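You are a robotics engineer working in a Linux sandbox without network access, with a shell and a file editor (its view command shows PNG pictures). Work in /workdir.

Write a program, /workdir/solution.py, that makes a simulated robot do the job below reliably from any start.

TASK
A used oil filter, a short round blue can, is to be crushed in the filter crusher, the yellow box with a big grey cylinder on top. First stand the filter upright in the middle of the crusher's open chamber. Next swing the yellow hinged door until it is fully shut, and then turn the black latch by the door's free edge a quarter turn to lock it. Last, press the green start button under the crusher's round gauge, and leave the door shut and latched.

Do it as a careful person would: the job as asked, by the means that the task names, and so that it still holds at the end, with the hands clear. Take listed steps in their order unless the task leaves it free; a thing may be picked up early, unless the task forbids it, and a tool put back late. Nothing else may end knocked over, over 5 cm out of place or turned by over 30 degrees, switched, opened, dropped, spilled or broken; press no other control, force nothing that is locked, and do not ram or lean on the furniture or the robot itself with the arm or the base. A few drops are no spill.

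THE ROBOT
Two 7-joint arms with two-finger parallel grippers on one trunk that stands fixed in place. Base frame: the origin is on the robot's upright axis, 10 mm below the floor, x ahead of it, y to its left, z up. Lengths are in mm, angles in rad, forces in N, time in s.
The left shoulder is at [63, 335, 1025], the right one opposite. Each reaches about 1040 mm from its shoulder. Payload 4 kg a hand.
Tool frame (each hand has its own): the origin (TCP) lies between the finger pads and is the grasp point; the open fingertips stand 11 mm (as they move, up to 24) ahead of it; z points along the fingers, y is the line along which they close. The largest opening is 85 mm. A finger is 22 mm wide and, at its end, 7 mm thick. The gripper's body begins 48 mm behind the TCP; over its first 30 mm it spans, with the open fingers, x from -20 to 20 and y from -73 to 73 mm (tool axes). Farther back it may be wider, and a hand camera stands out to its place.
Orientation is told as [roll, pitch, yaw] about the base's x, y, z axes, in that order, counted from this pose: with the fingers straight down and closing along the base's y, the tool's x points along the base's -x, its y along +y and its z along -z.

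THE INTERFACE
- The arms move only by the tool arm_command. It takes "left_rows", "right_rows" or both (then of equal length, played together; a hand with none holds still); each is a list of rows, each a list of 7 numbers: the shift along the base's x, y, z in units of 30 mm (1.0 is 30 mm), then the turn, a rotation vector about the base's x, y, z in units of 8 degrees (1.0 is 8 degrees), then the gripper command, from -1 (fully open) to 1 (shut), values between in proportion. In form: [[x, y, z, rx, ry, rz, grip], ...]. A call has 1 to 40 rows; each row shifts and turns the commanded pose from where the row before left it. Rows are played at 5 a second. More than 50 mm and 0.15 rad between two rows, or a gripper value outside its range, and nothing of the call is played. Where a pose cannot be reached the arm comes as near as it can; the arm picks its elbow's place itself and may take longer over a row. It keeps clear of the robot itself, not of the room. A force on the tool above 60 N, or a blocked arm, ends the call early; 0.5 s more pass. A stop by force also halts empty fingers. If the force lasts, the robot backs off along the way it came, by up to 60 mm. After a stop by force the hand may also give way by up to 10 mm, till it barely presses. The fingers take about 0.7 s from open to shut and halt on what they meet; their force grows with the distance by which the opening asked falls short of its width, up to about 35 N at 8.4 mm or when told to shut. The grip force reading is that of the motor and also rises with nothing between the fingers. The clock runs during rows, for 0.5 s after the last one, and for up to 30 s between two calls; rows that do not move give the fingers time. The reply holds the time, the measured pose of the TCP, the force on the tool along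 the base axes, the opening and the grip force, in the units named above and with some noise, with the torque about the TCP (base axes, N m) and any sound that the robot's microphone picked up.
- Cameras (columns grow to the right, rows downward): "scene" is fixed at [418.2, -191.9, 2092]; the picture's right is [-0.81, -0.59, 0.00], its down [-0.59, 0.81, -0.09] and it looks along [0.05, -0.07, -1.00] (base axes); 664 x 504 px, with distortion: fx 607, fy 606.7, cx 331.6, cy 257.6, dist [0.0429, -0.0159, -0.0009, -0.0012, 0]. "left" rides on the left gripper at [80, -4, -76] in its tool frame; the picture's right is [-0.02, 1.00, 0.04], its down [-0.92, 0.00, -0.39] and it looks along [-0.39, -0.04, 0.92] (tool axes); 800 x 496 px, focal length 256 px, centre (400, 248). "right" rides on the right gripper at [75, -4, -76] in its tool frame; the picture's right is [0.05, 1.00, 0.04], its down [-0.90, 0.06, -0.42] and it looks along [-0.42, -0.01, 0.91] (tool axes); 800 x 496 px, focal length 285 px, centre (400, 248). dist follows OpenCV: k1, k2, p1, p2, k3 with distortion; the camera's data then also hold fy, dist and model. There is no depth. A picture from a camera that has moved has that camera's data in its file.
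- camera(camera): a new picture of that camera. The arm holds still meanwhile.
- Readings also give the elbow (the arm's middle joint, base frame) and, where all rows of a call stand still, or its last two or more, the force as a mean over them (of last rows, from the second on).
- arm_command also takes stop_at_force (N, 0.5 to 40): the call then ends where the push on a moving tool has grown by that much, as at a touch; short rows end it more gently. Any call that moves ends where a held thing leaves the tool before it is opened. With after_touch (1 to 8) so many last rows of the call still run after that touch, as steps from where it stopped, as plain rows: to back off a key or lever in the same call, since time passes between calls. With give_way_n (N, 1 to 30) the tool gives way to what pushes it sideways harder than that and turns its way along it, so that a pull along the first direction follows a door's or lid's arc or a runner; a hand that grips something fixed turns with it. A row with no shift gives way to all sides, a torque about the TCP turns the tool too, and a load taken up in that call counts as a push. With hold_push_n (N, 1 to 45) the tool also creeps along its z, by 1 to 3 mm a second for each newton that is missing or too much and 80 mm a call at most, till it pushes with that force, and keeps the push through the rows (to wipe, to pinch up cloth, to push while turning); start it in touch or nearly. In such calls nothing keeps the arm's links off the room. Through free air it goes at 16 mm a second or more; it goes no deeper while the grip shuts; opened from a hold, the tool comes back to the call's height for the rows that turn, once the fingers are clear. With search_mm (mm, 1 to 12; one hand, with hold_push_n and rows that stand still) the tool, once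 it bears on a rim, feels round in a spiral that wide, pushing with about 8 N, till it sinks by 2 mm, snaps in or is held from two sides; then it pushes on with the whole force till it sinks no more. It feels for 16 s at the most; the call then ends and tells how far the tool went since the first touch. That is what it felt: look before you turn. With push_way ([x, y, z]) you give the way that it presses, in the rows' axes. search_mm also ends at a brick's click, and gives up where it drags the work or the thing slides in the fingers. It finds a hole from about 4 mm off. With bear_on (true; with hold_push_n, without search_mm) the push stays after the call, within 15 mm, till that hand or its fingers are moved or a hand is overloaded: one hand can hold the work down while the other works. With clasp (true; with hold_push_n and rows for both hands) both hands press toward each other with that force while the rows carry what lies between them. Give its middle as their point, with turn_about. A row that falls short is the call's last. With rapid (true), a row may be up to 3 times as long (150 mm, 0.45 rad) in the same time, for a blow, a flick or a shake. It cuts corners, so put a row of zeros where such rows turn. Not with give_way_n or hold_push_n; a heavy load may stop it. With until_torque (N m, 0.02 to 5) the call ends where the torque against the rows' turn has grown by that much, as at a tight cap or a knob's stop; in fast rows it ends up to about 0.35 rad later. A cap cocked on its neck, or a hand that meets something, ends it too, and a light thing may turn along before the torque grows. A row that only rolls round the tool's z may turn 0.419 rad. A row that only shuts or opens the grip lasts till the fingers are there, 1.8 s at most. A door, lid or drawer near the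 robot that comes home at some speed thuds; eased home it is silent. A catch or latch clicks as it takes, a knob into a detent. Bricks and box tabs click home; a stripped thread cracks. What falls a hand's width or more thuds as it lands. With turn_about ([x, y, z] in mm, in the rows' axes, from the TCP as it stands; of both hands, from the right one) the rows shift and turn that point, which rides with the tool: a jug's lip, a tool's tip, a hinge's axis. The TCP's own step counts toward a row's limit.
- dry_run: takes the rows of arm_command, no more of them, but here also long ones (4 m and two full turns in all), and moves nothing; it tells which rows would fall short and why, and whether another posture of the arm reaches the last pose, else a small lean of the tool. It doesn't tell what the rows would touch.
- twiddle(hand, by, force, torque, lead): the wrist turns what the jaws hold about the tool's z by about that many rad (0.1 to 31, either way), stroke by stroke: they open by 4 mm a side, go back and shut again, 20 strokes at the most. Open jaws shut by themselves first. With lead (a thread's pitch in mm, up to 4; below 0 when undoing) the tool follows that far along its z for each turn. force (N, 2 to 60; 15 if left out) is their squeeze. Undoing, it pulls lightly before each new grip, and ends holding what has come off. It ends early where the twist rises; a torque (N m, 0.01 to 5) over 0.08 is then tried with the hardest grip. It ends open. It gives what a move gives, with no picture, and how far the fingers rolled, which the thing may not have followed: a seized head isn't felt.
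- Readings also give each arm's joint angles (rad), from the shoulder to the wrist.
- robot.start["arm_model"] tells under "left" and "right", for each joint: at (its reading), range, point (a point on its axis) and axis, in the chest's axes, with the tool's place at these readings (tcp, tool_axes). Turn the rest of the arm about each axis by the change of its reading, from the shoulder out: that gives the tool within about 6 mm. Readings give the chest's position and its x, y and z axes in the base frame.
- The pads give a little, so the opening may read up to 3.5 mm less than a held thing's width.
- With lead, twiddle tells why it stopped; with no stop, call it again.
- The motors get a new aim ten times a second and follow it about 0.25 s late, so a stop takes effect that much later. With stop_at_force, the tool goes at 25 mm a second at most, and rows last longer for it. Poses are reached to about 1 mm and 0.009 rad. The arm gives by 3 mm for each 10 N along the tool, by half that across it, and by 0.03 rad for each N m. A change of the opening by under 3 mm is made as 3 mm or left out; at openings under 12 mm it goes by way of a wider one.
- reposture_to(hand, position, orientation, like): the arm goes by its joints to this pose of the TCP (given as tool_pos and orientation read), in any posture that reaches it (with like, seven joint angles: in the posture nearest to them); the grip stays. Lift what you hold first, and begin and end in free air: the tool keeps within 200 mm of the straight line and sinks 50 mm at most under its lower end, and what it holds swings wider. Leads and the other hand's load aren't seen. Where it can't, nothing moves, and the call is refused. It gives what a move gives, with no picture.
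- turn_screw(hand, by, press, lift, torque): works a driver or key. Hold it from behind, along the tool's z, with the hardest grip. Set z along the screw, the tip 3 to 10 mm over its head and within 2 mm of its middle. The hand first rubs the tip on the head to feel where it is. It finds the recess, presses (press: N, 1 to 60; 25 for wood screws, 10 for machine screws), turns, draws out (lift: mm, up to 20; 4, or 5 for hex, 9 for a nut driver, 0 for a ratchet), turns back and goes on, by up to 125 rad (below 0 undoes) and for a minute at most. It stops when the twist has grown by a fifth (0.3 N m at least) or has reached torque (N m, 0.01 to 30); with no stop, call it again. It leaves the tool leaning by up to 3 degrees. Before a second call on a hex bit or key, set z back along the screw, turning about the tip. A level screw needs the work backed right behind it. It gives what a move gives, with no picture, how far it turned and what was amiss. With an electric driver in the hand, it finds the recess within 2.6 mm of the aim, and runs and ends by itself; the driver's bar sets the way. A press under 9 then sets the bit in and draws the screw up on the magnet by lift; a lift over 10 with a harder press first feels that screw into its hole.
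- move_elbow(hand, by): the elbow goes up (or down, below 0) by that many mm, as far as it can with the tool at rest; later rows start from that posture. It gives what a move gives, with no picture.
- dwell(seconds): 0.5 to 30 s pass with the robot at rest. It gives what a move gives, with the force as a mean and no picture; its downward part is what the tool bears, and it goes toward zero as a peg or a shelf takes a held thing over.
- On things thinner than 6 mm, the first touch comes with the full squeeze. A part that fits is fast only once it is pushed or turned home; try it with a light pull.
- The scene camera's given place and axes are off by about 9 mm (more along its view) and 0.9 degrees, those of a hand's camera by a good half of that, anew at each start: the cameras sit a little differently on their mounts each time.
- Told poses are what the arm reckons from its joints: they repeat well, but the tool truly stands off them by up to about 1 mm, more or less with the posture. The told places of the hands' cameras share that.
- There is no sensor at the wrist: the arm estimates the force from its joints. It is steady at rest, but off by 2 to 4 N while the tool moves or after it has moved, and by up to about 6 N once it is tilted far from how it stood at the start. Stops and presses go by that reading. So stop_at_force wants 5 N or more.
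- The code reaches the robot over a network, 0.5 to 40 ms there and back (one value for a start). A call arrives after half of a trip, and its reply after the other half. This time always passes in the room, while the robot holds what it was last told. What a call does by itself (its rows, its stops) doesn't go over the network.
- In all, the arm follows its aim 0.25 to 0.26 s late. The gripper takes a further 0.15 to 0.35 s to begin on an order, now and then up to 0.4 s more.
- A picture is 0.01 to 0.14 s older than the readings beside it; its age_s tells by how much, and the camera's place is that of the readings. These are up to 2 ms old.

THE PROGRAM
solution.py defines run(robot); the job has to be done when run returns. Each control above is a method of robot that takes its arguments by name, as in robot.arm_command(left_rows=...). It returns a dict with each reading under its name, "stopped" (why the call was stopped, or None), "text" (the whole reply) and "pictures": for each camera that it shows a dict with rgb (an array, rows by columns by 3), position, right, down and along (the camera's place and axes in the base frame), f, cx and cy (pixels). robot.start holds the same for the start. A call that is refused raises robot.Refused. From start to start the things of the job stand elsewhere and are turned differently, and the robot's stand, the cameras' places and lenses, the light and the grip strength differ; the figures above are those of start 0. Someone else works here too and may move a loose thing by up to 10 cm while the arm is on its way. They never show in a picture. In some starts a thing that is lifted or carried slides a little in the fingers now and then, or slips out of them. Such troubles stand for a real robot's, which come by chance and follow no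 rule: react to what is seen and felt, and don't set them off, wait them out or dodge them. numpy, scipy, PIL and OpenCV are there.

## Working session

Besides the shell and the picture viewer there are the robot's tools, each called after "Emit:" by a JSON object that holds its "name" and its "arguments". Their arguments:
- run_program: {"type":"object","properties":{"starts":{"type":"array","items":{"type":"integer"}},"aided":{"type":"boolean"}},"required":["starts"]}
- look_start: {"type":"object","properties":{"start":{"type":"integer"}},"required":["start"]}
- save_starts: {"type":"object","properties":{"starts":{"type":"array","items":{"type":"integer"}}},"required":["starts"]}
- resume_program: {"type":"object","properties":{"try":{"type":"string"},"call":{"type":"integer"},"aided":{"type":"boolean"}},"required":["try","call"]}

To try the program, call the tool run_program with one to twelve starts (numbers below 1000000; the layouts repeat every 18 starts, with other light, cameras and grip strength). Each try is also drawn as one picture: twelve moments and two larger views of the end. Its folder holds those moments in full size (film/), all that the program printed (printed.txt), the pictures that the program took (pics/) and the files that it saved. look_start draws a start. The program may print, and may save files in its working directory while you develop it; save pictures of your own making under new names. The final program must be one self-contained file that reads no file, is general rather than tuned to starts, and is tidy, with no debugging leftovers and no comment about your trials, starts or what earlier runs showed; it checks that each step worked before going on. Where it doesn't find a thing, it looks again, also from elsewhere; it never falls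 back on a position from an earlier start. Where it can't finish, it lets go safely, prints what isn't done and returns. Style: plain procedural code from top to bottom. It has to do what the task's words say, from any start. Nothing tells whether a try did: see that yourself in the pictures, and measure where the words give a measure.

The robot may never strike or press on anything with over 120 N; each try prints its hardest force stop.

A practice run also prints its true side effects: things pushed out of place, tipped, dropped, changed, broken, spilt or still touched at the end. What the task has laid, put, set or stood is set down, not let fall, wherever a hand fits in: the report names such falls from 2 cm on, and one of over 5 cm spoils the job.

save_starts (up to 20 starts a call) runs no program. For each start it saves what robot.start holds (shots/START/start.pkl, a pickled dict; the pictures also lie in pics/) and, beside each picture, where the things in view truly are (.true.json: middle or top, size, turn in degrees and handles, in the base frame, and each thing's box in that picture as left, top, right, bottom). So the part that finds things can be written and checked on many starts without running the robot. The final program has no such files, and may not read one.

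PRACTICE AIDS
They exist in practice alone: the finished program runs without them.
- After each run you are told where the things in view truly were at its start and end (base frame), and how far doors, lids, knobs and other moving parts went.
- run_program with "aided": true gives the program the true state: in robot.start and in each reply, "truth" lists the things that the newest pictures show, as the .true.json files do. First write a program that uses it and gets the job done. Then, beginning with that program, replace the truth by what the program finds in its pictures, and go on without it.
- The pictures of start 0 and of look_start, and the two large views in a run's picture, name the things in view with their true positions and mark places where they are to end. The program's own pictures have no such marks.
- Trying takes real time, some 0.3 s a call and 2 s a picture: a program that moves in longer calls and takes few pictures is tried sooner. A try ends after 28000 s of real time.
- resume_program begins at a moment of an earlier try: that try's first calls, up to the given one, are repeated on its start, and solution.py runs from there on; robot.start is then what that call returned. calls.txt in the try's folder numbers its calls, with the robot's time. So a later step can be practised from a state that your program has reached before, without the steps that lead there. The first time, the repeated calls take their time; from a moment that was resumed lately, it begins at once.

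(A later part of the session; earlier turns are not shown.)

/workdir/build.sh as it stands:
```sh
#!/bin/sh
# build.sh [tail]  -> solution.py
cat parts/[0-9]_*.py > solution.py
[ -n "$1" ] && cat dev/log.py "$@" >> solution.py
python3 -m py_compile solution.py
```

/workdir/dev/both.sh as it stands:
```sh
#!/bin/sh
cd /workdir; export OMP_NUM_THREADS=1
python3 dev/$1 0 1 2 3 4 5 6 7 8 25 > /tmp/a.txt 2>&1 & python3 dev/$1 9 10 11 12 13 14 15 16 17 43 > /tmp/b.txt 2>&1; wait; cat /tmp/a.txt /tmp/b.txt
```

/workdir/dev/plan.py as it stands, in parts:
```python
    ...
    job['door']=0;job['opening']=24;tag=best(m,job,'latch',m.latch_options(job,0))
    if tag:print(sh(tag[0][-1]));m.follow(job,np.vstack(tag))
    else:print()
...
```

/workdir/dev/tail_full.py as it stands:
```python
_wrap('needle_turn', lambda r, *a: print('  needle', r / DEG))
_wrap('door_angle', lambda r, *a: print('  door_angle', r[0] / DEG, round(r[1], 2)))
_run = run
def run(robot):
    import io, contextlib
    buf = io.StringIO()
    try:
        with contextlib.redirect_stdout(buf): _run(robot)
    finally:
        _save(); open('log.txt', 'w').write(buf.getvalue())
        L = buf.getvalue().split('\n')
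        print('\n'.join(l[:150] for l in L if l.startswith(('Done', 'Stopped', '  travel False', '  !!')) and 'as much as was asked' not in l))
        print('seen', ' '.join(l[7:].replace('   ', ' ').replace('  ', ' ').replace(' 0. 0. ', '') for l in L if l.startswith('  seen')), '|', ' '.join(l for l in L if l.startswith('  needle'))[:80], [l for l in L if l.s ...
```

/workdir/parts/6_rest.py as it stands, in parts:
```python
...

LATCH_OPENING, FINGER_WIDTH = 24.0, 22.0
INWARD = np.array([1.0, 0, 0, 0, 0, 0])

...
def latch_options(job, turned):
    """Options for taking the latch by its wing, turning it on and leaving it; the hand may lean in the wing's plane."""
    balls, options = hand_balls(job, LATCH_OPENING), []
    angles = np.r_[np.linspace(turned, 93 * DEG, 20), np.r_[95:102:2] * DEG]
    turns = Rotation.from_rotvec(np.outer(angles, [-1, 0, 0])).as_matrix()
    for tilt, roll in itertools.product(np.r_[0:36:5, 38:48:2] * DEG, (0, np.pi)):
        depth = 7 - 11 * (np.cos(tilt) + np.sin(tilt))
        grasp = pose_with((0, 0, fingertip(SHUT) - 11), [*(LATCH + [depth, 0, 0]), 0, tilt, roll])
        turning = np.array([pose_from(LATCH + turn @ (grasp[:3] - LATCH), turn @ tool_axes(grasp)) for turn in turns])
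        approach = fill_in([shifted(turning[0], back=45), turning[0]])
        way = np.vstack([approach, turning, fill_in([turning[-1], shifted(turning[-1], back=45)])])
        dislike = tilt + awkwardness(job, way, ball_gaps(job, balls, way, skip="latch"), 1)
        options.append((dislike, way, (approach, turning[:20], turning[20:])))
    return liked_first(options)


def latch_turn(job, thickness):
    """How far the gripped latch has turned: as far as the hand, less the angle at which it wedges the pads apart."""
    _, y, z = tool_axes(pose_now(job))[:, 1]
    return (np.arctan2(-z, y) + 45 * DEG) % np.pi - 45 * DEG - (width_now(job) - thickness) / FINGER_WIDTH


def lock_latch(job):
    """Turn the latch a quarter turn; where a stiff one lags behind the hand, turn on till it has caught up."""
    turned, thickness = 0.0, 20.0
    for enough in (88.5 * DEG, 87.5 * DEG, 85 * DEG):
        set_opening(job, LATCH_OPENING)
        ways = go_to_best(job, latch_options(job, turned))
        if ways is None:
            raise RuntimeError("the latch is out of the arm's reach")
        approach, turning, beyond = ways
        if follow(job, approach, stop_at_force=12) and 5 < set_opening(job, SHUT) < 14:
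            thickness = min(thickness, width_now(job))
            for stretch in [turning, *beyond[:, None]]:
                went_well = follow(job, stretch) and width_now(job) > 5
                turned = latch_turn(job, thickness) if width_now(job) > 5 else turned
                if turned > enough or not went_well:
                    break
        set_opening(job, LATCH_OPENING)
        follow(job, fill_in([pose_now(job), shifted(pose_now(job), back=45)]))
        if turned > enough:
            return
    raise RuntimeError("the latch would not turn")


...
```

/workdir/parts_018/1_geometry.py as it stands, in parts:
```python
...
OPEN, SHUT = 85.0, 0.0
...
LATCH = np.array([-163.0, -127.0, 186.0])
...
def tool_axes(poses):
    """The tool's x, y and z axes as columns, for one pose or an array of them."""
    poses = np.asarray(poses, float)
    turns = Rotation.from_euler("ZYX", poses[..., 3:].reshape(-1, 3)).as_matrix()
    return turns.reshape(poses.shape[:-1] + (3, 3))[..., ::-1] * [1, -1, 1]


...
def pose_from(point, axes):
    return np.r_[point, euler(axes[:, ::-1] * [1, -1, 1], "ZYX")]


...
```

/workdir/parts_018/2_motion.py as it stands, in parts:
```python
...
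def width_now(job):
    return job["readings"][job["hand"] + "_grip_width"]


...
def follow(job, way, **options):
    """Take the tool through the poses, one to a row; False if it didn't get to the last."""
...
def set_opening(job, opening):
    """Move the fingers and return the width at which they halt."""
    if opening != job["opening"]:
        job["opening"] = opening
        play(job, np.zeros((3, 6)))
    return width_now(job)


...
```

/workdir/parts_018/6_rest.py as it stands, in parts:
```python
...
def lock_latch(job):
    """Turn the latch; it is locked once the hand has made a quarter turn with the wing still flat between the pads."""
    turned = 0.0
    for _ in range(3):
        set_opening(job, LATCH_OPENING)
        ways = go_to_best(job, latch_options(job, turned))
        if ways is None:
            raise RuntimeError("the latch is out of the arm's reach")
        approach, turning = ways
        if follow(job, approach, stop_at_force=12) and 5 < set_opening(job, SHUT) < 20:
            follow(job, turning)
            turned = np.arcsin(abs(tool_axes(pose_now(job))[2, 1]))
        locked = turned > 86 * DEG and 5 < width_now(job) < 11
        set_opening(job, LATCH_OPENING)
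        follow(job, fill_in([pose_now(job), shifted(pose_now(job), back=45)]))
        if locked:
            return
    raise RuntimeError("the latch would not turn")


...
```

```bash
cd /workdir && cat parts/1_geometry.py
```

```text
"""Crush a used oil filter: stand it in the chamber, shut the door, turn the latch, press the start button.

One arm does the job while the other is parked. The crusher is found by fitting its shape to the
hand camera's pictures, and every move is rehearsed on a model of the arm before it is made.

Places are given in the crusher's frame unless they are called base: the origin is the middle of
the chamber's floor, x points into the chamber, y to the hinge side, z up. Lengths are in mm.
A pose is [x, y, z, heading, tilt, roll]: the fingers point along the heading, dipped by the
tilt, and at roll 0 the camera is on top.
"""
import contextlib
import itertools
import warnings

import cv2
import numpy as np
from scipy.optimize import least_squares
from scipy.spatial.transform import Rotation

DEG = np.pi / 180
OPEN, SHUT = 85.0, 0.0
FINGERS_DOWN = np.diag([-1.0, 1.0, -1.0])

# The crusher's shape. A box is (low corner, high corner), a post is (x, y, radius, foot, top).
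BENCH = -30.0
HINGE = np.array([-141.0, 110.0, 0.0])
LATCH = np.array([-163.0, -127.0, 186.0])
BUTTON = np.array([-132.5, -154.5, 40.0])
GAUGE = np.array([-141.7, -154.4, 119.6])
CRUSHER_BOXES = np.array([
    [(-120, -110, -30), (120, 110, 0)],         # chamber floor
    [(-120, 95, 0), (120, 110, 195)],           # hinge-side wall
    [(-120, -110, 0), (120, -95, 195)],         # latch-side wall
    [(-120, -110, 195), (120, 110, 210)],       # roof
    [(-120, -197, -30), (120, -110, 170)],      # control box
    [(-147, -187, 88), (-120, -122, 152)],      # gauge
    [(-149, -142, 172), (-110, -112, 218)],     # latch mount
    [(100, -2000, -30), (900, 2000, 2000)],     # back wall and all behind it
    [(-450, 320, -30), (900, 2000, 200)],       # other things on the bench, hinge side
    [(-480, -2000, -30), (900, -520, 200)],     # other things on the bench, latch side
], float)
CONTROL_BOXES = {"latch": np.array([[(-174, -147, 166), (-149, -107, 206)]], float),
                 "button": np.array([[(-133, -170, 25), (-120, -139, 55)]], float)}
CRUSHER_POSTS = [(0, 0, 57, 130, 145), (0, 0, 22, 145, 195), (0, 0, 104, 210, 900)]     # ram, rod, cylinder
DOOR_BOXES = np.array([[(0, -220, -19), (18, 0, 203)], [(-45, -199, 37), (0, -186, 147)]], float)   # leaf, handle

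# The outline of the filter's blue can as (radius, height above its foot).
FILTER_RINGS = [(36.6, 2.0), (36.6, 50.0), (35.2, 79.5), (26.5, 89.0)]
FILTER_RADIUS, FILTER_HEIGHT = 37.5, 90.0


# ---------------------------------------------------------------- geometry

def turn_z(angle):
    return Rotation.from_rotvec(np.multiply.outer(angle, [0.0, 0.0, 1.0])).as_matrix()


def corners(low, high):
    return np.array(list(itertools.product(*zip(low, high))), float)


def to_base(frame, points):
    return frame[:3] + points @ turn_z(frame[3]).T


def from_base(frame, points):
    return (points - frame[:3]) @ turn_z(frame[3])


def tool_axes(poses):
    """The tool's x, y and z axes as columns, for one pose or an array of them."""
    poses = np.asarray(poses, float)
    turns = Rotation.from_euler("ZYX", poses[..., 3:].reshape(-1, 3)).as_matrix()
    return turns.reshape(poses.shape[:-1] + (3, 3))[..., ::-1] * [1, -1, 1]


def euler(matrix, order):
    with warnings.catch_warnings():
        warnings.simplefilter("ignore")     # at gimbal lock any of the equivalent triples will do
        return Rotation.from_matrix(matrix).as_euler(order)


def pose_from(point, axes):
    return np.r_[point, euler(axes[:, ::-1] * [1, -1, 1], "ZYX")]


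def pose_with(spot, poses):
    """The poses that bring a spot of the tool frame to where the given ones have the TCP."""
    poses = np.array(poses, float)
    poses[..., :3] -= tool_axes(poses) @ spot
    return poses


def shifted(pose, back=0.0, up=0.0, tilt=0.0):
    return pose + np.r_[-back * tool_axes(pose)[:, 2] + [0, 0, up], 0, tilt, 0]


def fill_in(poses, step=15.0, turn=0.06):
    """The way through the poses, in steps no longer than given."""
    way = [np.asarray(poses[0], float)]
    for pose in poses[1:]:
        change = pose - way[-1]
        count = int(np.ceil(max(np.linalg.norm(change[:3]) / step, np.abs(change[3:]).sum() / turn, 1e-6)))
        way.extend(np.linspace(way[-1], pose, count + 1)[1:])
    return np.array(way)


def fingertip(opening):
    """How far the fingertips stand ahead of the TCP."""
    return 24.0 - 13.0 * (opening / OPEN) ** 2


def hand_balls(job, opening):
    """Balls (x, y, z, radius) in the tool frame that fill the hand and wrist; the fingertips come first."""
    tip, half = fingertip(opening), opening / 2
    balls = [(x, side * (half + out), tip - back, out) for back, out in ((4, 4), (14, 7), (24, 7), (34, 7))
             for side in (1, -1) for x in (out - 11, 11 - out)]
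    for side in (1, -1):
        for y, z in np.linspace((20 + 1.08 * half, tip - 50), (52 + 0.32 * half, -60 - 0.5 * half), 4):
            balls += [(9, side * y, z, 10), (-9, side * y, z, 10)]
        balls += [(0, side * 18, -68, 20), (0, side * 36, -88, 20)]
        balls += [(-52, side * 15, z, 6) for z in (-88, -118)] + [(66, side * y, -150, 15) for y in (12, 35)]
    balls += [(0, 0, z, 39) for z in range(-125, -280, -30)] + [(0, 0, -310, 62)]
    place, axes = job["mount"]
    balls += [(*(place + axes @ corner), 4) for corner in corners((-10, -10, -27), (10, 10, -8))]
    return np.array(balls + [(55, 0, -114, 10)], float)


def place_balls(balls, points, axes):
    return points[..., None, :] + balls[:, :3] @ np.swapaxes(axes, -1, -2)


def box_gap(points, boxes):
    beyond = np.maximum(boxes[:, 0] - points[..., None, :], points[..., None, :] - boxes[:, 1])
    return (np.linalg.norm(np.maximum(beyond, 0), axis=-1) + np.minimum(beyond.max(-1), 0)).min(-1)


def post_gap(points, posts):
    x, y, radius, foot, top = np.array(posts, float).T
    aside = np.hypot(points[..., :1] - x, points[..., 1:2] - y) - radius
    above = np.maximum(foot - points[..., 2:], points[..., 2:] - top)
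    return (np.hypot(np.maximum(aside, 0), np.maximum(above, 0)) + np.minimum(np.maximum(aside, above), 0)).min(-1)


def rod_gap(points, start, end):
    along = end - start
    share = np.clip(((points - start) * along).sum(-1) / (along * along).sum(-1), 0, 1)
    return np.linalg.norm(points - start - share[..., None] * along, axis=-1)


def room_gap(job, points, skip=None, door=None):
    """Distance of the points from the bench and the crusher, less a control to skip; door overrides its angle."""
    if not job["found"]:
        base = to_base(job["frame"], points)
        return np.minimum(base[..., 2] - job["free_above"], 650 - np.hypot(base[..., 0], 0.6 * base[..., 1]))
    gaps = [points[..., 2] - BENCH, box_gap(points, CRUSHER_BOXES), post_gap(points, CRUSHER_POSTS)]
    gaps += [box_gap(points, boxes) for name, boxes in CONTROL_BOXES.items() if name != skip]
    gaps.append(box_gap((points - HINGE) @ turn_z(-(job["door"] if door is None else door)), DOOR_BOXES))
    return np.min(gaps, axis=0)


def ball_gaps(job, balls, poses, skip=None, door=None):
    return room_gap(job, place_balls(balls, poses[..., :3], tool_axes(poses)), skip, door) - balls[:, 3]


# ---------------------------------------------------------------- the arm's model

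def joints_now(job, hand=None):
    return np.array(job["readings"][(hand or job["hand"]) + "_joint angles"], float)


def joint_range(job):
    return np.array(job["model"][job["hand"]]["range"]).T


def arm_at(job, joints, hand=None):
    """For rows of joint angles: the TCP, the tool's axes, and a point and the axis of every joint."""
    model = job["model"][hand or job["hand"]]
    joints = np.atleast_2d(joints)
    chest = turn_z(-job["frame"][3]) @ np.array(job["readings"]["chest axes"]).T
    turn = np.tile(chest, (len(joints), 1, 1))
    shift = np.tile(from_base(job["frame"], np.array(job["readings"]["chest position"])), (len(joints), 1))
    points, axes = [], []
    for angle, point, axis in zip((joints - model["at"]).T, np.array(model["point"]), np.array(model["axis"])):
        points.append(shift + turn @ point)
        axes.append(turn @ axis)
        turn = turn @ Rotation.from_rotvec(np.outer(angle, axis / np.linalg.norm(axis))).as_matrix()
        shift = points[-1] - turn @ point
    return shift + turn @ model["tcp"], turn @ np.array(model["tool_axes"]).T, np.stack(points, 1), np.stack(axes, 1)


def wrist_reach(job, poses):
    """Distance from the shoulder to the wrist, which the elbow has to span."""
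    shoulder = arm_at(job, joints_now(job))[2][0, 1]
    return np.linalg.norm(poses[..., :3] - 310 * tool_axes(poses)[..., 2] - shoulder, axis=-1)


def solve_arm(job, joints, pose, rounds):
    """Take every row of joint angles to the pose with the least joint motion, as the arm itself does."""
    wanted = tool_axes(pose)
    for _ in range(rounds):
        tcp, tool, points, axes = arm_at(job, joints)
        error = np.c_[pose[:3] - tcp, 300 * Rotation.from_matrix(wanted @ tool.transpose(0, 2, 1)).as_rotvec()]
        effect = np.concatenate([np.cross(axes, tcp[:, None] - points), 300 * axes], axis=2)
        step = (effect @ np.linalg.solve(effect.transpose(0, 2, 1) @ effect + 25 * np.eye(6), error[..., None]))[..., 0]
        joints = joints + step / np.maximum(1, 2 * np.abs(step).max(1))[:, None]
    return joints, np.linalg.norm(error, axis=1)


def body_gap(job, points):
    """Distance of the points from the robot's mast, its head and the other arm."""
    other = "left" if job["hand"] == "right" else "right"
    tcp, _, links, _ = arm_at(job, joints_now(job, other), other)
    foot, neck, crown = from_base(job["frame"], np.array([(-55, 0, 750), (-55, 0, 1520), (-40, 0, 1600)], float))
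    rods = [(foot, neck, 50), (neck, crown, 110), (links[0, 0], links[0, 1], 70), (links[0, 1], links[0, 3], 70),
            (links[0, 3], links[0, 5], 70), (links[0, 5], tcp[0], 90)]
    return np.min([rod_gap(points, start, end) - radius for start, end, radius in rods], axis=0)


def arm_gaps(job, joints, balls=None):
    """How clear the arm is of the room and the robot; given its balls, also how clear the hand is of the room."""
    tcp, tool, points, _ = arm_at(job, joints)
    foot, shoulder, elbow, wrist = (points[:, [index]] for index in (0, 1, 3, 5))
    share = np.linspace(0.2, 1, 6)[:, None]
    links = np.concatenate([elbow + 0.5 * (1 - share) * (shoulder - elbow), elbow + share * (wrist - elbow)], axis=1)
    hand = wrist + share * (tcp[:, None] - wrist)
    gaps = [room_gap(job, links) - 55, body_gap(job, links) - 55, body_gap(job, hand) - 75,
            rod_gap(hand, 3 * foot - 2 * shoulder, shoulder) - 130, rod_gap(hand, shoulder, elbow) - 130]
    if balls is not None:
        centres = place_balls(balls, tcp, tool)
        gaps += [room_gap(job, centres) - balls[:, 3], centres[..., 2] - balls[:, 3] - BENCH - FILTER_HEIGHT]
    return np.column_stack([gap.min(1) for gap in gaps])


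def rehearse(job, starts, way):
    """The strain of following the way from each of the start postures; infinite where it fails."""
    low, high = joint_range(job)
    joints, strain, effort = starts, np.zeros(len(starts)), np.zeros(len(starts))
    for pose in way:
        before = joints
        joints, miss = solve_arm(job, joints, pose, 3)
        spare = np.minimum(joints - low, high - joints)
        elbow_spare, spare = spare[:, 3], np.delete(spare, 3, axis=1).min(1)
        jump = np.abs(joints - before).max(1)
        gap = arm_gaps(job, joints).min(1)
        here = 8 * np.maximum(0.4 - spare, 0) + np.maximum(45 - gap, 0) / 15 + 8 * np.maximum(jump - 0.15, 0)
        here[(miss > 1.5) | (spare < 0.1) | (elbow_spare < 0.02) | (gap < 12) | (jump > 0.45)] = np.inf
        strain, effort = np.maximum(strain, here), effort + jump
    return strain + 0.05 * effort


def best_postures(job, way):
    """Postures from which the arm can follow the way, as (cost, joint angles), the best first."""
    low, high = joint_range(job)
    now = joints_now(job)
    joints, miss = solve_arm(job, np.vstack([now, job["dice"].uniform(low, high, (160, 7))]), way[0], 25)
    joints = (joints + np.pi) % (2 * np.pi) - np.pi
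    joints = joints[(miss < 0.5) & (joints > low).all(1) & (joints < high).all(1)]
    if len(joints) == 0:
        return []
    elbow_height = arm_at(job, joints)[2][:, 3, 2]
    costs = rehearse(job, joints, way) + 0.2 * np.linalg.norm(joints - now, axis=1)
    costs += np.maximum(380 - elbow_height, 0) / 150
    return [(costs[index], joints[index]) for index in np.argsort(costs)[:3] if np.isfinite(costs[index])]


def find_route(job, goal):
    """Postures through which the arm gets to the goal by its joints without touching anything, or None."""
    now = joints_now(job)
    low, high = joint_range(job)
    balls = hand_balls(job, job["opening"])
    ends = arm_at(job, [now, goal])[0]
    end_gaps = arm_gaps(job, [now, goal], balls)

    def safe(joints):
        from_ends = np.linalg.norm(arm_at(job, joints)[0][:, None] - ends, axis=2, keepdims=True)
        return (arm_gaps(job, joints, balls) >= np.minimum((end_gaps - 4 + 0.15 * from_ends).min(1), 30)).all(1)

    def linked(start, end):
        joints = np.linspace(start, end, int(np.abs(end - start).max() / 0.025) + 3)
        return safe(joints[::8]).all() and safe(joints).all()

    def extend(routes, stop):
        nearest = sorted(routes[1:], key=lambda route: np.linalg.norm(route[-1] - stop))[:1]
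        for route in routes[:1] + nearest:
            if linked(route[-1], stop):
                routes.append(route + [stop])
                return route
        return None

    if linked(now, goal):
        return [now, goal]
    spread = job["dice"].normal(size=(500, 7)) * job["dice"].uniform(0.05, 0.9, (500, 1))
    stops = np.clip(now + job["dice"].uniform(0, 1, (500, 1)) * (goal - now) + spread, low + 0.1, high - 0.1)
    stops = stops[safe(stops)]
    from_start, from_goal = [[now]], [[goal]]
    for stop in stops[np.argsort(np.linalg.norm(stops - now, axis=1) + np.linalg.norm(stops - goal, axis=1))]:
        first, second = extend(from_start, stop), extend(from_goal, stop)
        if first and second:
            route, shorter = first + [stop] + second[::-1], [0]
            while shorter[-1] < len(route) - 1:
                onward = range(len(route) - 1, shorter[-1] + 1, -1)
                short_cuts = (index for index in onward if linked(route[shorter[-1]], route[index]))
                shorter.append(next(short_cuts, shorter[-1] + 1))
            return [route[index] for index in shorter]
    return None
```

```bash
cd /workdir && python3 - <<'EOF'
from dev.sub import sub
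sub('6_rest.py',[
('''    turned, thickness = 0.0, 20.0
''','''    turned, thickness = 0.0, WING_THICKNESS
'''),
('5 < set_opening(job, SHUT) < 14:','5 < set_opening(job, SHUT) < 20:'),
('''                went_well = follow(job, stretch) and width_now(job) > 5
                turned = latch_turn(job, thickness) if width_now(job) > 5 else turned
                if turned > enough or not went_well:
                    break
''','''                arrived = follow(job, stretch)
                if width_now(job) < 5:
                    break
                turned = latch_turn(job, thickness)
                if turned > enough or not arrived:
                    break
'''),
('''LATCH_OPENING, FINGER_WIDTH = 24.0, 22.0
''','''LATCH_OPENING, WING_THICKNESS, FINGER_WIDTH = 24.0, 9.0, 22.0
'''),
])
EOF
./build.sh && dev/both.sh plan.py | grep -E '^[0-9]|latch|FAIL' | cut -c1-150
```

```text
0 [-182.6 -289. ]
   latch 0.8s [0.7, 1.2, 0.6]  [-180 -127  186    0    0    0]
1 [-311.  -116.4]
   latch 1.0s [0.6, 1.0, 0.6]  [-180 -127  186    0    0    0]
2 [-342.9 -115.4]
   latch 0.9s [0.7, 1.0, 0.7]  [-180 -127  186    0    0    0]
3 [-379.9   19.8]
   latch 1.0s [0.5, 1.2, 0.5]  [-182 -127  189    0   15    0]
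4 [-354.1 -118.8]
   latch 1.0s [0.7, 1.0, 0.7]  [-180 -127  186    0    0    0]
5 [-362.2   85.7]
   latch 1.0s [0.7, 1.0, 0.6]  [-180 -127  186    0    0    0]
6 [-365.6  -80.7]
   latch 0.7s [0.6, 1.1, 0.5]  [-182 -127  190    0   20    0]
7 [-287.8   19.5]
   latch 0.4s [None, None] FAIL 
8 [-381.9  183.2]
   latch 1.0s [0.5, 1.0, 0.5]  [-180 -127  186    0    0    0]
25 [-287.1   20.3]
   latch 0.3s [None, None] FAIL 
9 [-330.3 -216.8]
   latch 0.9s [0.5, 1.0, 0.6]  [-181 -127  187    0    5    0]
10 [-285.4  -61.4]
   latch 0.8s [0.5, 0.7, 0.5]  [-180 -127  186    0    0    0]
11 [-288.3 -168.2]
   latch 0.8s [0.6, 1.0, 0.7]  [-182 -127  188    0   10    0]
12 [-221.6 -242.4]
   latch 0.9s [0.5, 1.0, 0.5]  [-180 -127  186    0    0    0]
13 [-336.9 -238.5]
   latch 0.8s [0.6, 1.0, 0.8]  [-182 -127  190    0   20    0]
14 [-192.4   14.8]
   latch 1.0s [0.6, 0.8, 0.6]  [-180 -127  186    0    0    0]
15 [-291.8 -213.9]
   latch 0.9s [0.5, 0.9, 0.5]  [-182 -127  189    0   15    0]
16 [-193.1  -61.4]
   latch 0.8s [0.7, 1.0, 0.6]  [-180 -127  186    0    0    0]
17 [-275.4 -128.5]
   latch 1.0s [0.7, 0.8, 0.7]  [-181 -127  187    0    5    0]
43 [-287.1   20.3]
   latch 0.4s [None, None] FAIL 
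```

```bash
cd /workdir && cat parts/4_steps.py parts/5_load.py
```

```text
# ---------------------------------------------------------------- finding the crusher

FRONT = np.array([-130.0, -50.0, 90.0])


def find_crusher(job):
    """Find the crusher, then measure it, its door and the camera's mount from several sides."""
    for bearing in crusher_bearings(job):
        job["frame"] = np.array([870 * np.cos(bearing), 870 * np.sin(bearing), job["free_above"] - 240, bearing])
        hand, other = ("left", "right") if bearing > 20 * DEG else ("right", "left")
        if hand != job["hand"]:
            use_hand(job, other)
            park(job)
            use_hand(job, hand)
        if not face(job, FRONT, 0, 35 * DEG, 380, above_axis=-30):
            continue
        views = [look(job)]
        spotted = spot_crusher(views[0])
        if spotted:
            break
    else:
        raise RuntimeError("the crusher is nowhere to be seen")
    job["frame"], job["camera_fix"] = spotted
    job["found"] = True
    for heading, tilt, distance in ((15, 35, 260), (-10, 15, 170), (30, 10, 150)):
        job["door"], _ = door_angle(job, views)
        if face(job, FRONT, heading * DEG, tilt * DEG, distance):
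            views.append(look(job))
        job["frame"], job["camera_fix"], fitting = fit_crusher(views, job["frame"], job["camera_fix"], (6, 3, 2))
    job["door"], plainness = door_angle(job, views)
    if len(views) < 2 or fitting < 0.45 or plainness < 0.15:
        raise RuntimeError("the crusher and its door could not be measured")
    job["views"] = views


# ---------------------------------------------------------------- loading the filter

ABOVE_MIDDLE = 7.0      # how far above its middle the filter is held
SIDE_TILT = 10 * DEG    # a steeper hand doesn't fit under the ram
GATE = -176.0           # x at which a carried filter is still clear of the chamber's sill
CHAMBER_PLACE = resting(-1, 0, 0)
CLEAR_SPOTS = [(-330, -90), (-240, -40), (-250, -170)]


def find_filter(job, last_place):
    """Look where the filter last was, then all over the bench and into the chamber."""
    chamber_sight = (-60, -10, 80), 0, 15
    sights = [((-300, -100, 60), 0, 40), ((-330, 200, 60), -30, 40), chamber_sight,
              ((-260, -250, 60), 0, 45), ((-330, 20, 60), 30, 60), ((-230, 240, 60), 0, 55)]
    if last_place is not None:
        sights.insert(0, chamber_sight if in_chamber(last_place) else ((*last_place[:2], 60), 0, 35))
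    for place, heading, tilt in sights:
        if face(job, place, heading * DEG, tilt * DEG, 170):
            state = see_filter(job, [look(job)], 0.45)
            if state is not None:
                return state
    raise RuntimeError("the filter is nowhere to be seen")


def grasp_of(state, heading, tilt):
    """The pose that holds the filter on its axis, or as deep as the palm allows."""
    grasp = np.r_[state[:3] + Rotation.from_euler("ZY", state[3:]).apply([0, 0, ABOVE_MIDDLE]), heading, tilt, 0]
    depth = ((grasp[:3] - filter_points(state)) @ tool_axes(grasp)[:, 2]).max()
    return shifted(grasp, back=max(depth - 45, 0))


def ways_off(job, grasp):
    """The open hand's ways from around the filter to a place with a good view of it, as (dislike, way), liked first."""
    balls = hand_balls(job, OPEN)
    ways = []
    if in_chamber(grasp):
        straight = fill_in([grasp, shifted(grasp, back=58, up=-5)])
        for heading in (0, 45 * DEG):
            outside = [[-195, 0, 70, heading, SIDE_TILT, 0], [-220, -15, 115, heading, 15 * DEG, 0]]
            guess = fill_in([straight[-1], *outside], 25, 0.15)
            loose = np.outer(np.arange(len(guess)) > 0, [0, 1, 1, 1, 1, 0]) > 0
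            ways.append(fill_in([*straight[:-1], *relax(job, guess, loose, lambda way: ball_gaps(job, balls, way))]))
    else:
        above = shifted(grasp, back=55, up=85, tilt=12 * DEG * np.cos(grasp[4]))
        ways.append(fill_in([grasp, shifted(grasp, back=42), above]))
    options = [(awkwardness(job, way, ball_gaps(job, balls, way), 2), way) for way in ways]
    return sorted(options, key=lambda option: option[0])


def carrying_way(job, state, grasp, goal):
    """The way that carries the filter low, and round the door, to just above the goal pose, as (dislike, way)."""
    cargo = (filter_points(state, 12) - grasp[:3]) @ tool_axes(grasp)
    balls = np.vstack([hand_balls(job, 2 * FILTER_RADIUS), np.c_[cargo, np.zeros(len(cargo))]])
    lift = [0, 0, 10 if goal[4] == grasp[4] else 34]
    stations, low = [grasp[:3] + lift], min(grasp[2], goal[2]) + lift[2]
    if (turn_z(job["door"]) @ (grasp[:3] - HINGE))[0] < 9:
        stations += [HINGE + turn_z(-job["door"]) @ [x, -278, low] for x in (-70, 50)]
    if in_chamber(goal) != in_chamber(grasp):
        stations += [[GATE - 15, 0, low], [GATE, 0, low - BENCH]][::1 if in_chamber(goal) else -1]
    places = fill_in([np.r_[station, 0, 0, 0] for station in stations + [goal[:3] + lift]], 25)[:, :3]
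    share = np.minimum(np.linspace(0, 1.2, len(places)), 1)[:, None]
    way = np.c_[places, grasp[3:] + share * (goal - grasp)[3:]]
    loose = np.zeros(way.shape, bool)
    loose[1:-1, [0, 1, 3]] = True
    loose[-1, 3] = not in_chamber(goal)
    loose[places[:, 2] > low + 20, 0] = False

    def gaps_of(poses):     # reckoned a little higher, since it is meant to pass low over the bench and the floor
        return ball_gaps(job, balls, poses + [0, 0, 2, 0, 0, 0])

    way = fill_in(relax(job, way, loose, gaps_of) if loose.sum() > 1 else way)
    close_from_the_start = np.maximum(6 - gaps_of(way[0]), 0)
    return awkwardness(job, way, gaps_of(way) + close_from_the_start, 2), way


def moving_options(job, state, tilts, places):
    """Options for bringing the filter into one of the given states, tagged with the way to it and the way with it."""
    balls, grasps = hand_balls(job, OPEN), []
    for heading, tilt in itertools.product(np.arange(-190, 191, 10) * DEG, tilts):
        grasp = grasp_of(state, heading, tilt)
        along = np.cos(heading - state[3]) if state[4] else 1       # a lying filter is taken in line with its axis
        last_tilt = tilt + (places[0][4] - state[4]) * np.sign(along)
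        if abs(along) > 0.975 and 0 < last_tilt < 130 * DEG and ball_gaps(job, balls, grasp).min() > 2:
            dislike, way = ways_off(job, grasp)[0]
            grasps.append((dislike + 0.5 * abs(heading) + 30 * (1 - abs(along)), way[::-1], grasp, last_tilt))
    out_of_chamber = ways_off(job, grasp_of(CHAMBER_PLACE, 0, SIDE_TILT))
    for place, (dislike, approach, grasp, tilt) in itertools.product(places, liked_first(grasps)[:14]):
        strain, carry = carrying_way(job, state, grasp, grasp_of(place, 0, tilt))
        effort, away = (out_of_chamber if in_chamber(place) else ways_off(job, grasp_of(place, carry[-1, 3], tilt)))[0]
        if np.isfinite(strain + effort):
            yield dislike + strain + effort, np.vstack([approach, carry, away]), (approach, carry)


def holding(job):
    return job["opening"] == SHUT and 2 * FILTER_RADIUS - 15 < width_now(job) < 2 * FILTER_RADIUS + 6


def filter_shift(job, state):
    """How far the filter is now seen from the given state, as a change of pose; None if it is no longer there."""
    view = look(job)
    seen = see_filter(job, [view], 0.65)
    if seen is None:
        seen = best_fit([fit_filter(job, view, patch, state, [0, 1]) for patch in blue_patches(job, view)], 0.25)
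    if seen is None or np.linalg.norm(filter_points(seen) - filter_points(state), axis=1).max() > 9:
        return None
    return np.r_[seen[:2] - state[:2], 0, 0, 0, 0]


def sits_as_gripped(job):
    """Whether the far rim of the upright filter's top shows where it should, so that it hasn't slid in the fingers."""
    view, pose = look(job), pose_now(job)
    radius, height = FILTER_RINGS[-1]
    above_grasp = height - FILTER_HEIGHT / 2 - ABOVE_MIDDLE
    rim = pose[:3] + turn_z(pose[3] + np.linspace(-0.5, 0.5, 9)) @ [radius, 0, above_grasp]
    below, above = (sample(blueness(view), pixels_of(job, view, rim + [0, 0, rise])) for rise in (-4.5, 4.5))
    return np.median(below - above) > 0.1


def carry_filter(job, carry):
    """Carry the filter along the way; if it has slid or gets caught, stop where it can stand on the bench."""
    if in_chamber(carry[0]) or not in_chamber(carry[-1]):
        follow(job, carry, stop_at_force=20)
        return
    entry = max(np.argmax(carry[:, 2] > carry[-1, 2] - 0.1), 1)
    if follow(job, carry[:entry + 1], stop_at_force=20) and sits_as_gripped(job):
        if not follow(job, carry[entry + 1:], stop_at_force=12) and holding(job) and pose_now(job)[0] < -50:
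            reached = np.linalg.norm(carry[:, :3] - pose_now(job)[:3], axis=1).argmin()
            follow(job, carry[entry:reached + 1][::-1], stop_at_force=25)


def leave_filter(job):
    """Lower the filter, if it is held, till it stands; then let go and draw the hand away."""
    if holding(job):
        pose = pose_now(job)
        lowest = (0 if in_chamber(pose) else BENCH) + FILTER_RADIUS - 6
        follow(job, fill_in([pose, shifted(pose, up=lowest - pose[2])], 1.5), stop_at_force=6)
    set_opening(job, OPEN)
    options = [(dislike + rehearse(job, joints_now(job)[None], way)[0], way)
               for dislike, way in ways_off(job, pose_now(job))]
    follow(job, min(options, key=lambda option: option[0])[1])


def move_filter(job, state, approach, carry):
    """See that the filter is still there, take it, carry it and set it down; gives the place where it was left."""
    set_opening(job, OPEN)
    shift = filter_shift(job, state)
    if shift is None:
        return state
    if (follow(job, approach[:-3] + shift, stop_at_force=12) and filter_shift(job, state) is not None
            and follow(job, approach[-3:] + shift, stop_at_force=12)):
        set_opening(job, SHUT)
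        if holding(job):
            carry_filter(job, carry + np.outer(np.linspace(1, 0, len(carry)), shift))
    place = pose_now(job)
    leave_filter(job)
    return place


def next_moves(state):
    """What to do with the filter as (tilts of the hand, places): load it or stand it up, else get it into the open."""
    def clear_places(lean):
        return [resting(x, y, BENCH, 0, lean) for x, y in CLEAR_SPOTS
                if lean != state[4] or np.hypot(x - state[0], y - state[1]) > 40]

    yield (np.radians([20, 35, 100, 115]), clear_places(0)) if state[4] else ([SIDE_TILT], [CHAMBER_PLACE])
    yield np.radians([10, 20, 35, 60, 80]), clear_places(state[4])


def load_filter(job):
    """Move the filter till it is seen upright in the chamber's middle."""
    state, last_place = see_filter(job, job["views"], 0.3), None
    for attempt in range(12):
        if state is None:
            state = find_filter(job, last_place)
        if not state[4] and np.hypot(*state[:2]) < min(6 + attempt, 11):
            return
        for tilts, places in next_moves(state):
            ways = go_to_best(job, moving_options(job, state, tilts, places))
            if ways:
                break
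        else:
            raise RuntimeError("the filter is out of the arm's reach")
        last_place = move_filter(job, state, *ways)
        state = see_filter(job, [look(job)], 0.5)
    raise RuntimeError("the filter would not stay in the middle of the chamber")
```

```bash
cd /workdir && python3 - <<'EOF'
from dev.sub import sub
sub('6_rest.py',[
('''        turning = np.array([pose_from(LATCH + turn @ (grasp[:3] - LATCH), turn @ tool_axes(grasp)) for turn in turns])
''','''        poses = np.array([pose_from(LATCH + turn @ (grasp[:3] - LATCH), turn @ tool_axes(grasp)) for turn in turns])
        turning, beyond = poses[:20], poses[20:]
'''),
('(approach, turning[:20], turning[20:])','(approach, turning, beyond)'),
])
EOF
sed -i 's/if tag:print(sh(tag\[0\]\[-1\]));m.follow(job,np.vstack(tag))/if tag:print(sh(tag[0][-1]));m.follow(job,np.vstack(tag[:2]))/' dev/plan.py
./build.sh && dev/both.sh plan.py | grep -E 'latch|FAIL' | cut -c1-150; ./build.sh dev/tail_full.py
```

```text
   latch 0.7s [0.7, 1.2, 0.6]  [-180 -127  186    0    0    0]
   latch 0.9s [0.6, 1.0, 0.6]  [-180 -127  186    0    0    0]
   latch 0.8s [0.7, 1.0, 0.6]  [-180 -127  186    0    0    0]
   latch 1.0s [0.5, 0.7, 0.5]  [-182 -127  189    0   15    0]
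   latch 0.9s [0.7, 1.0, 0.7]  [-180 -127  186    0    0    0]
   latch 1.0s [0.7, 1.0, 0.6]  [-180 -127  186    0    0    0]
   latch 0.7s [0.6, 0.9, 0.5]  [-182 -127  190    0   20    0]
   latch 0.8s [0.5, 0.8]  [-181 -127  195    0   42    0]
   latch 1.0s [0.5, 1.0, 0.5]  [-180 -127  186    0    0    0]
   latch 0.8s [1.1, 0.8]  [-181 -127  195    0   42  180]
   latch 0.8s [0.5, 1.0, 0.5]  [-181 -127  187    0    5    0]
   latch 0.8s [0.5, 0.7, 0.5]  [-180 -127  186    0    0    0]
   latch 0.8s [0.6, 0.8, 0.7]  [-182 -127  188    0   10    0]
   latch 0.9s [0.5, 0.9, 0.5]  [-180 -127  186    0    0    0]
   latch 0.8s [0.6, 0.6, 0.5]  [-182 -127  190    0   20    0]
   latch 0.9s [0.6, 0.8, 0.6]  [-180 -127  186    0    0    0]
   latch 1.0s [0.5, 0.8, 0.5]  [-182 -127  189    0   15    0]
   latch 0.8s [0.7, 1.0, 0.6]  [-180 -127  186    0    0    0]
   latch 0.9s [0.7, 0.8, 0.7]  [-181 -127  187    0    5    0]
   latch 0.6s [0.5, 0.8]  [-181 -127  195    0   42    0]
```

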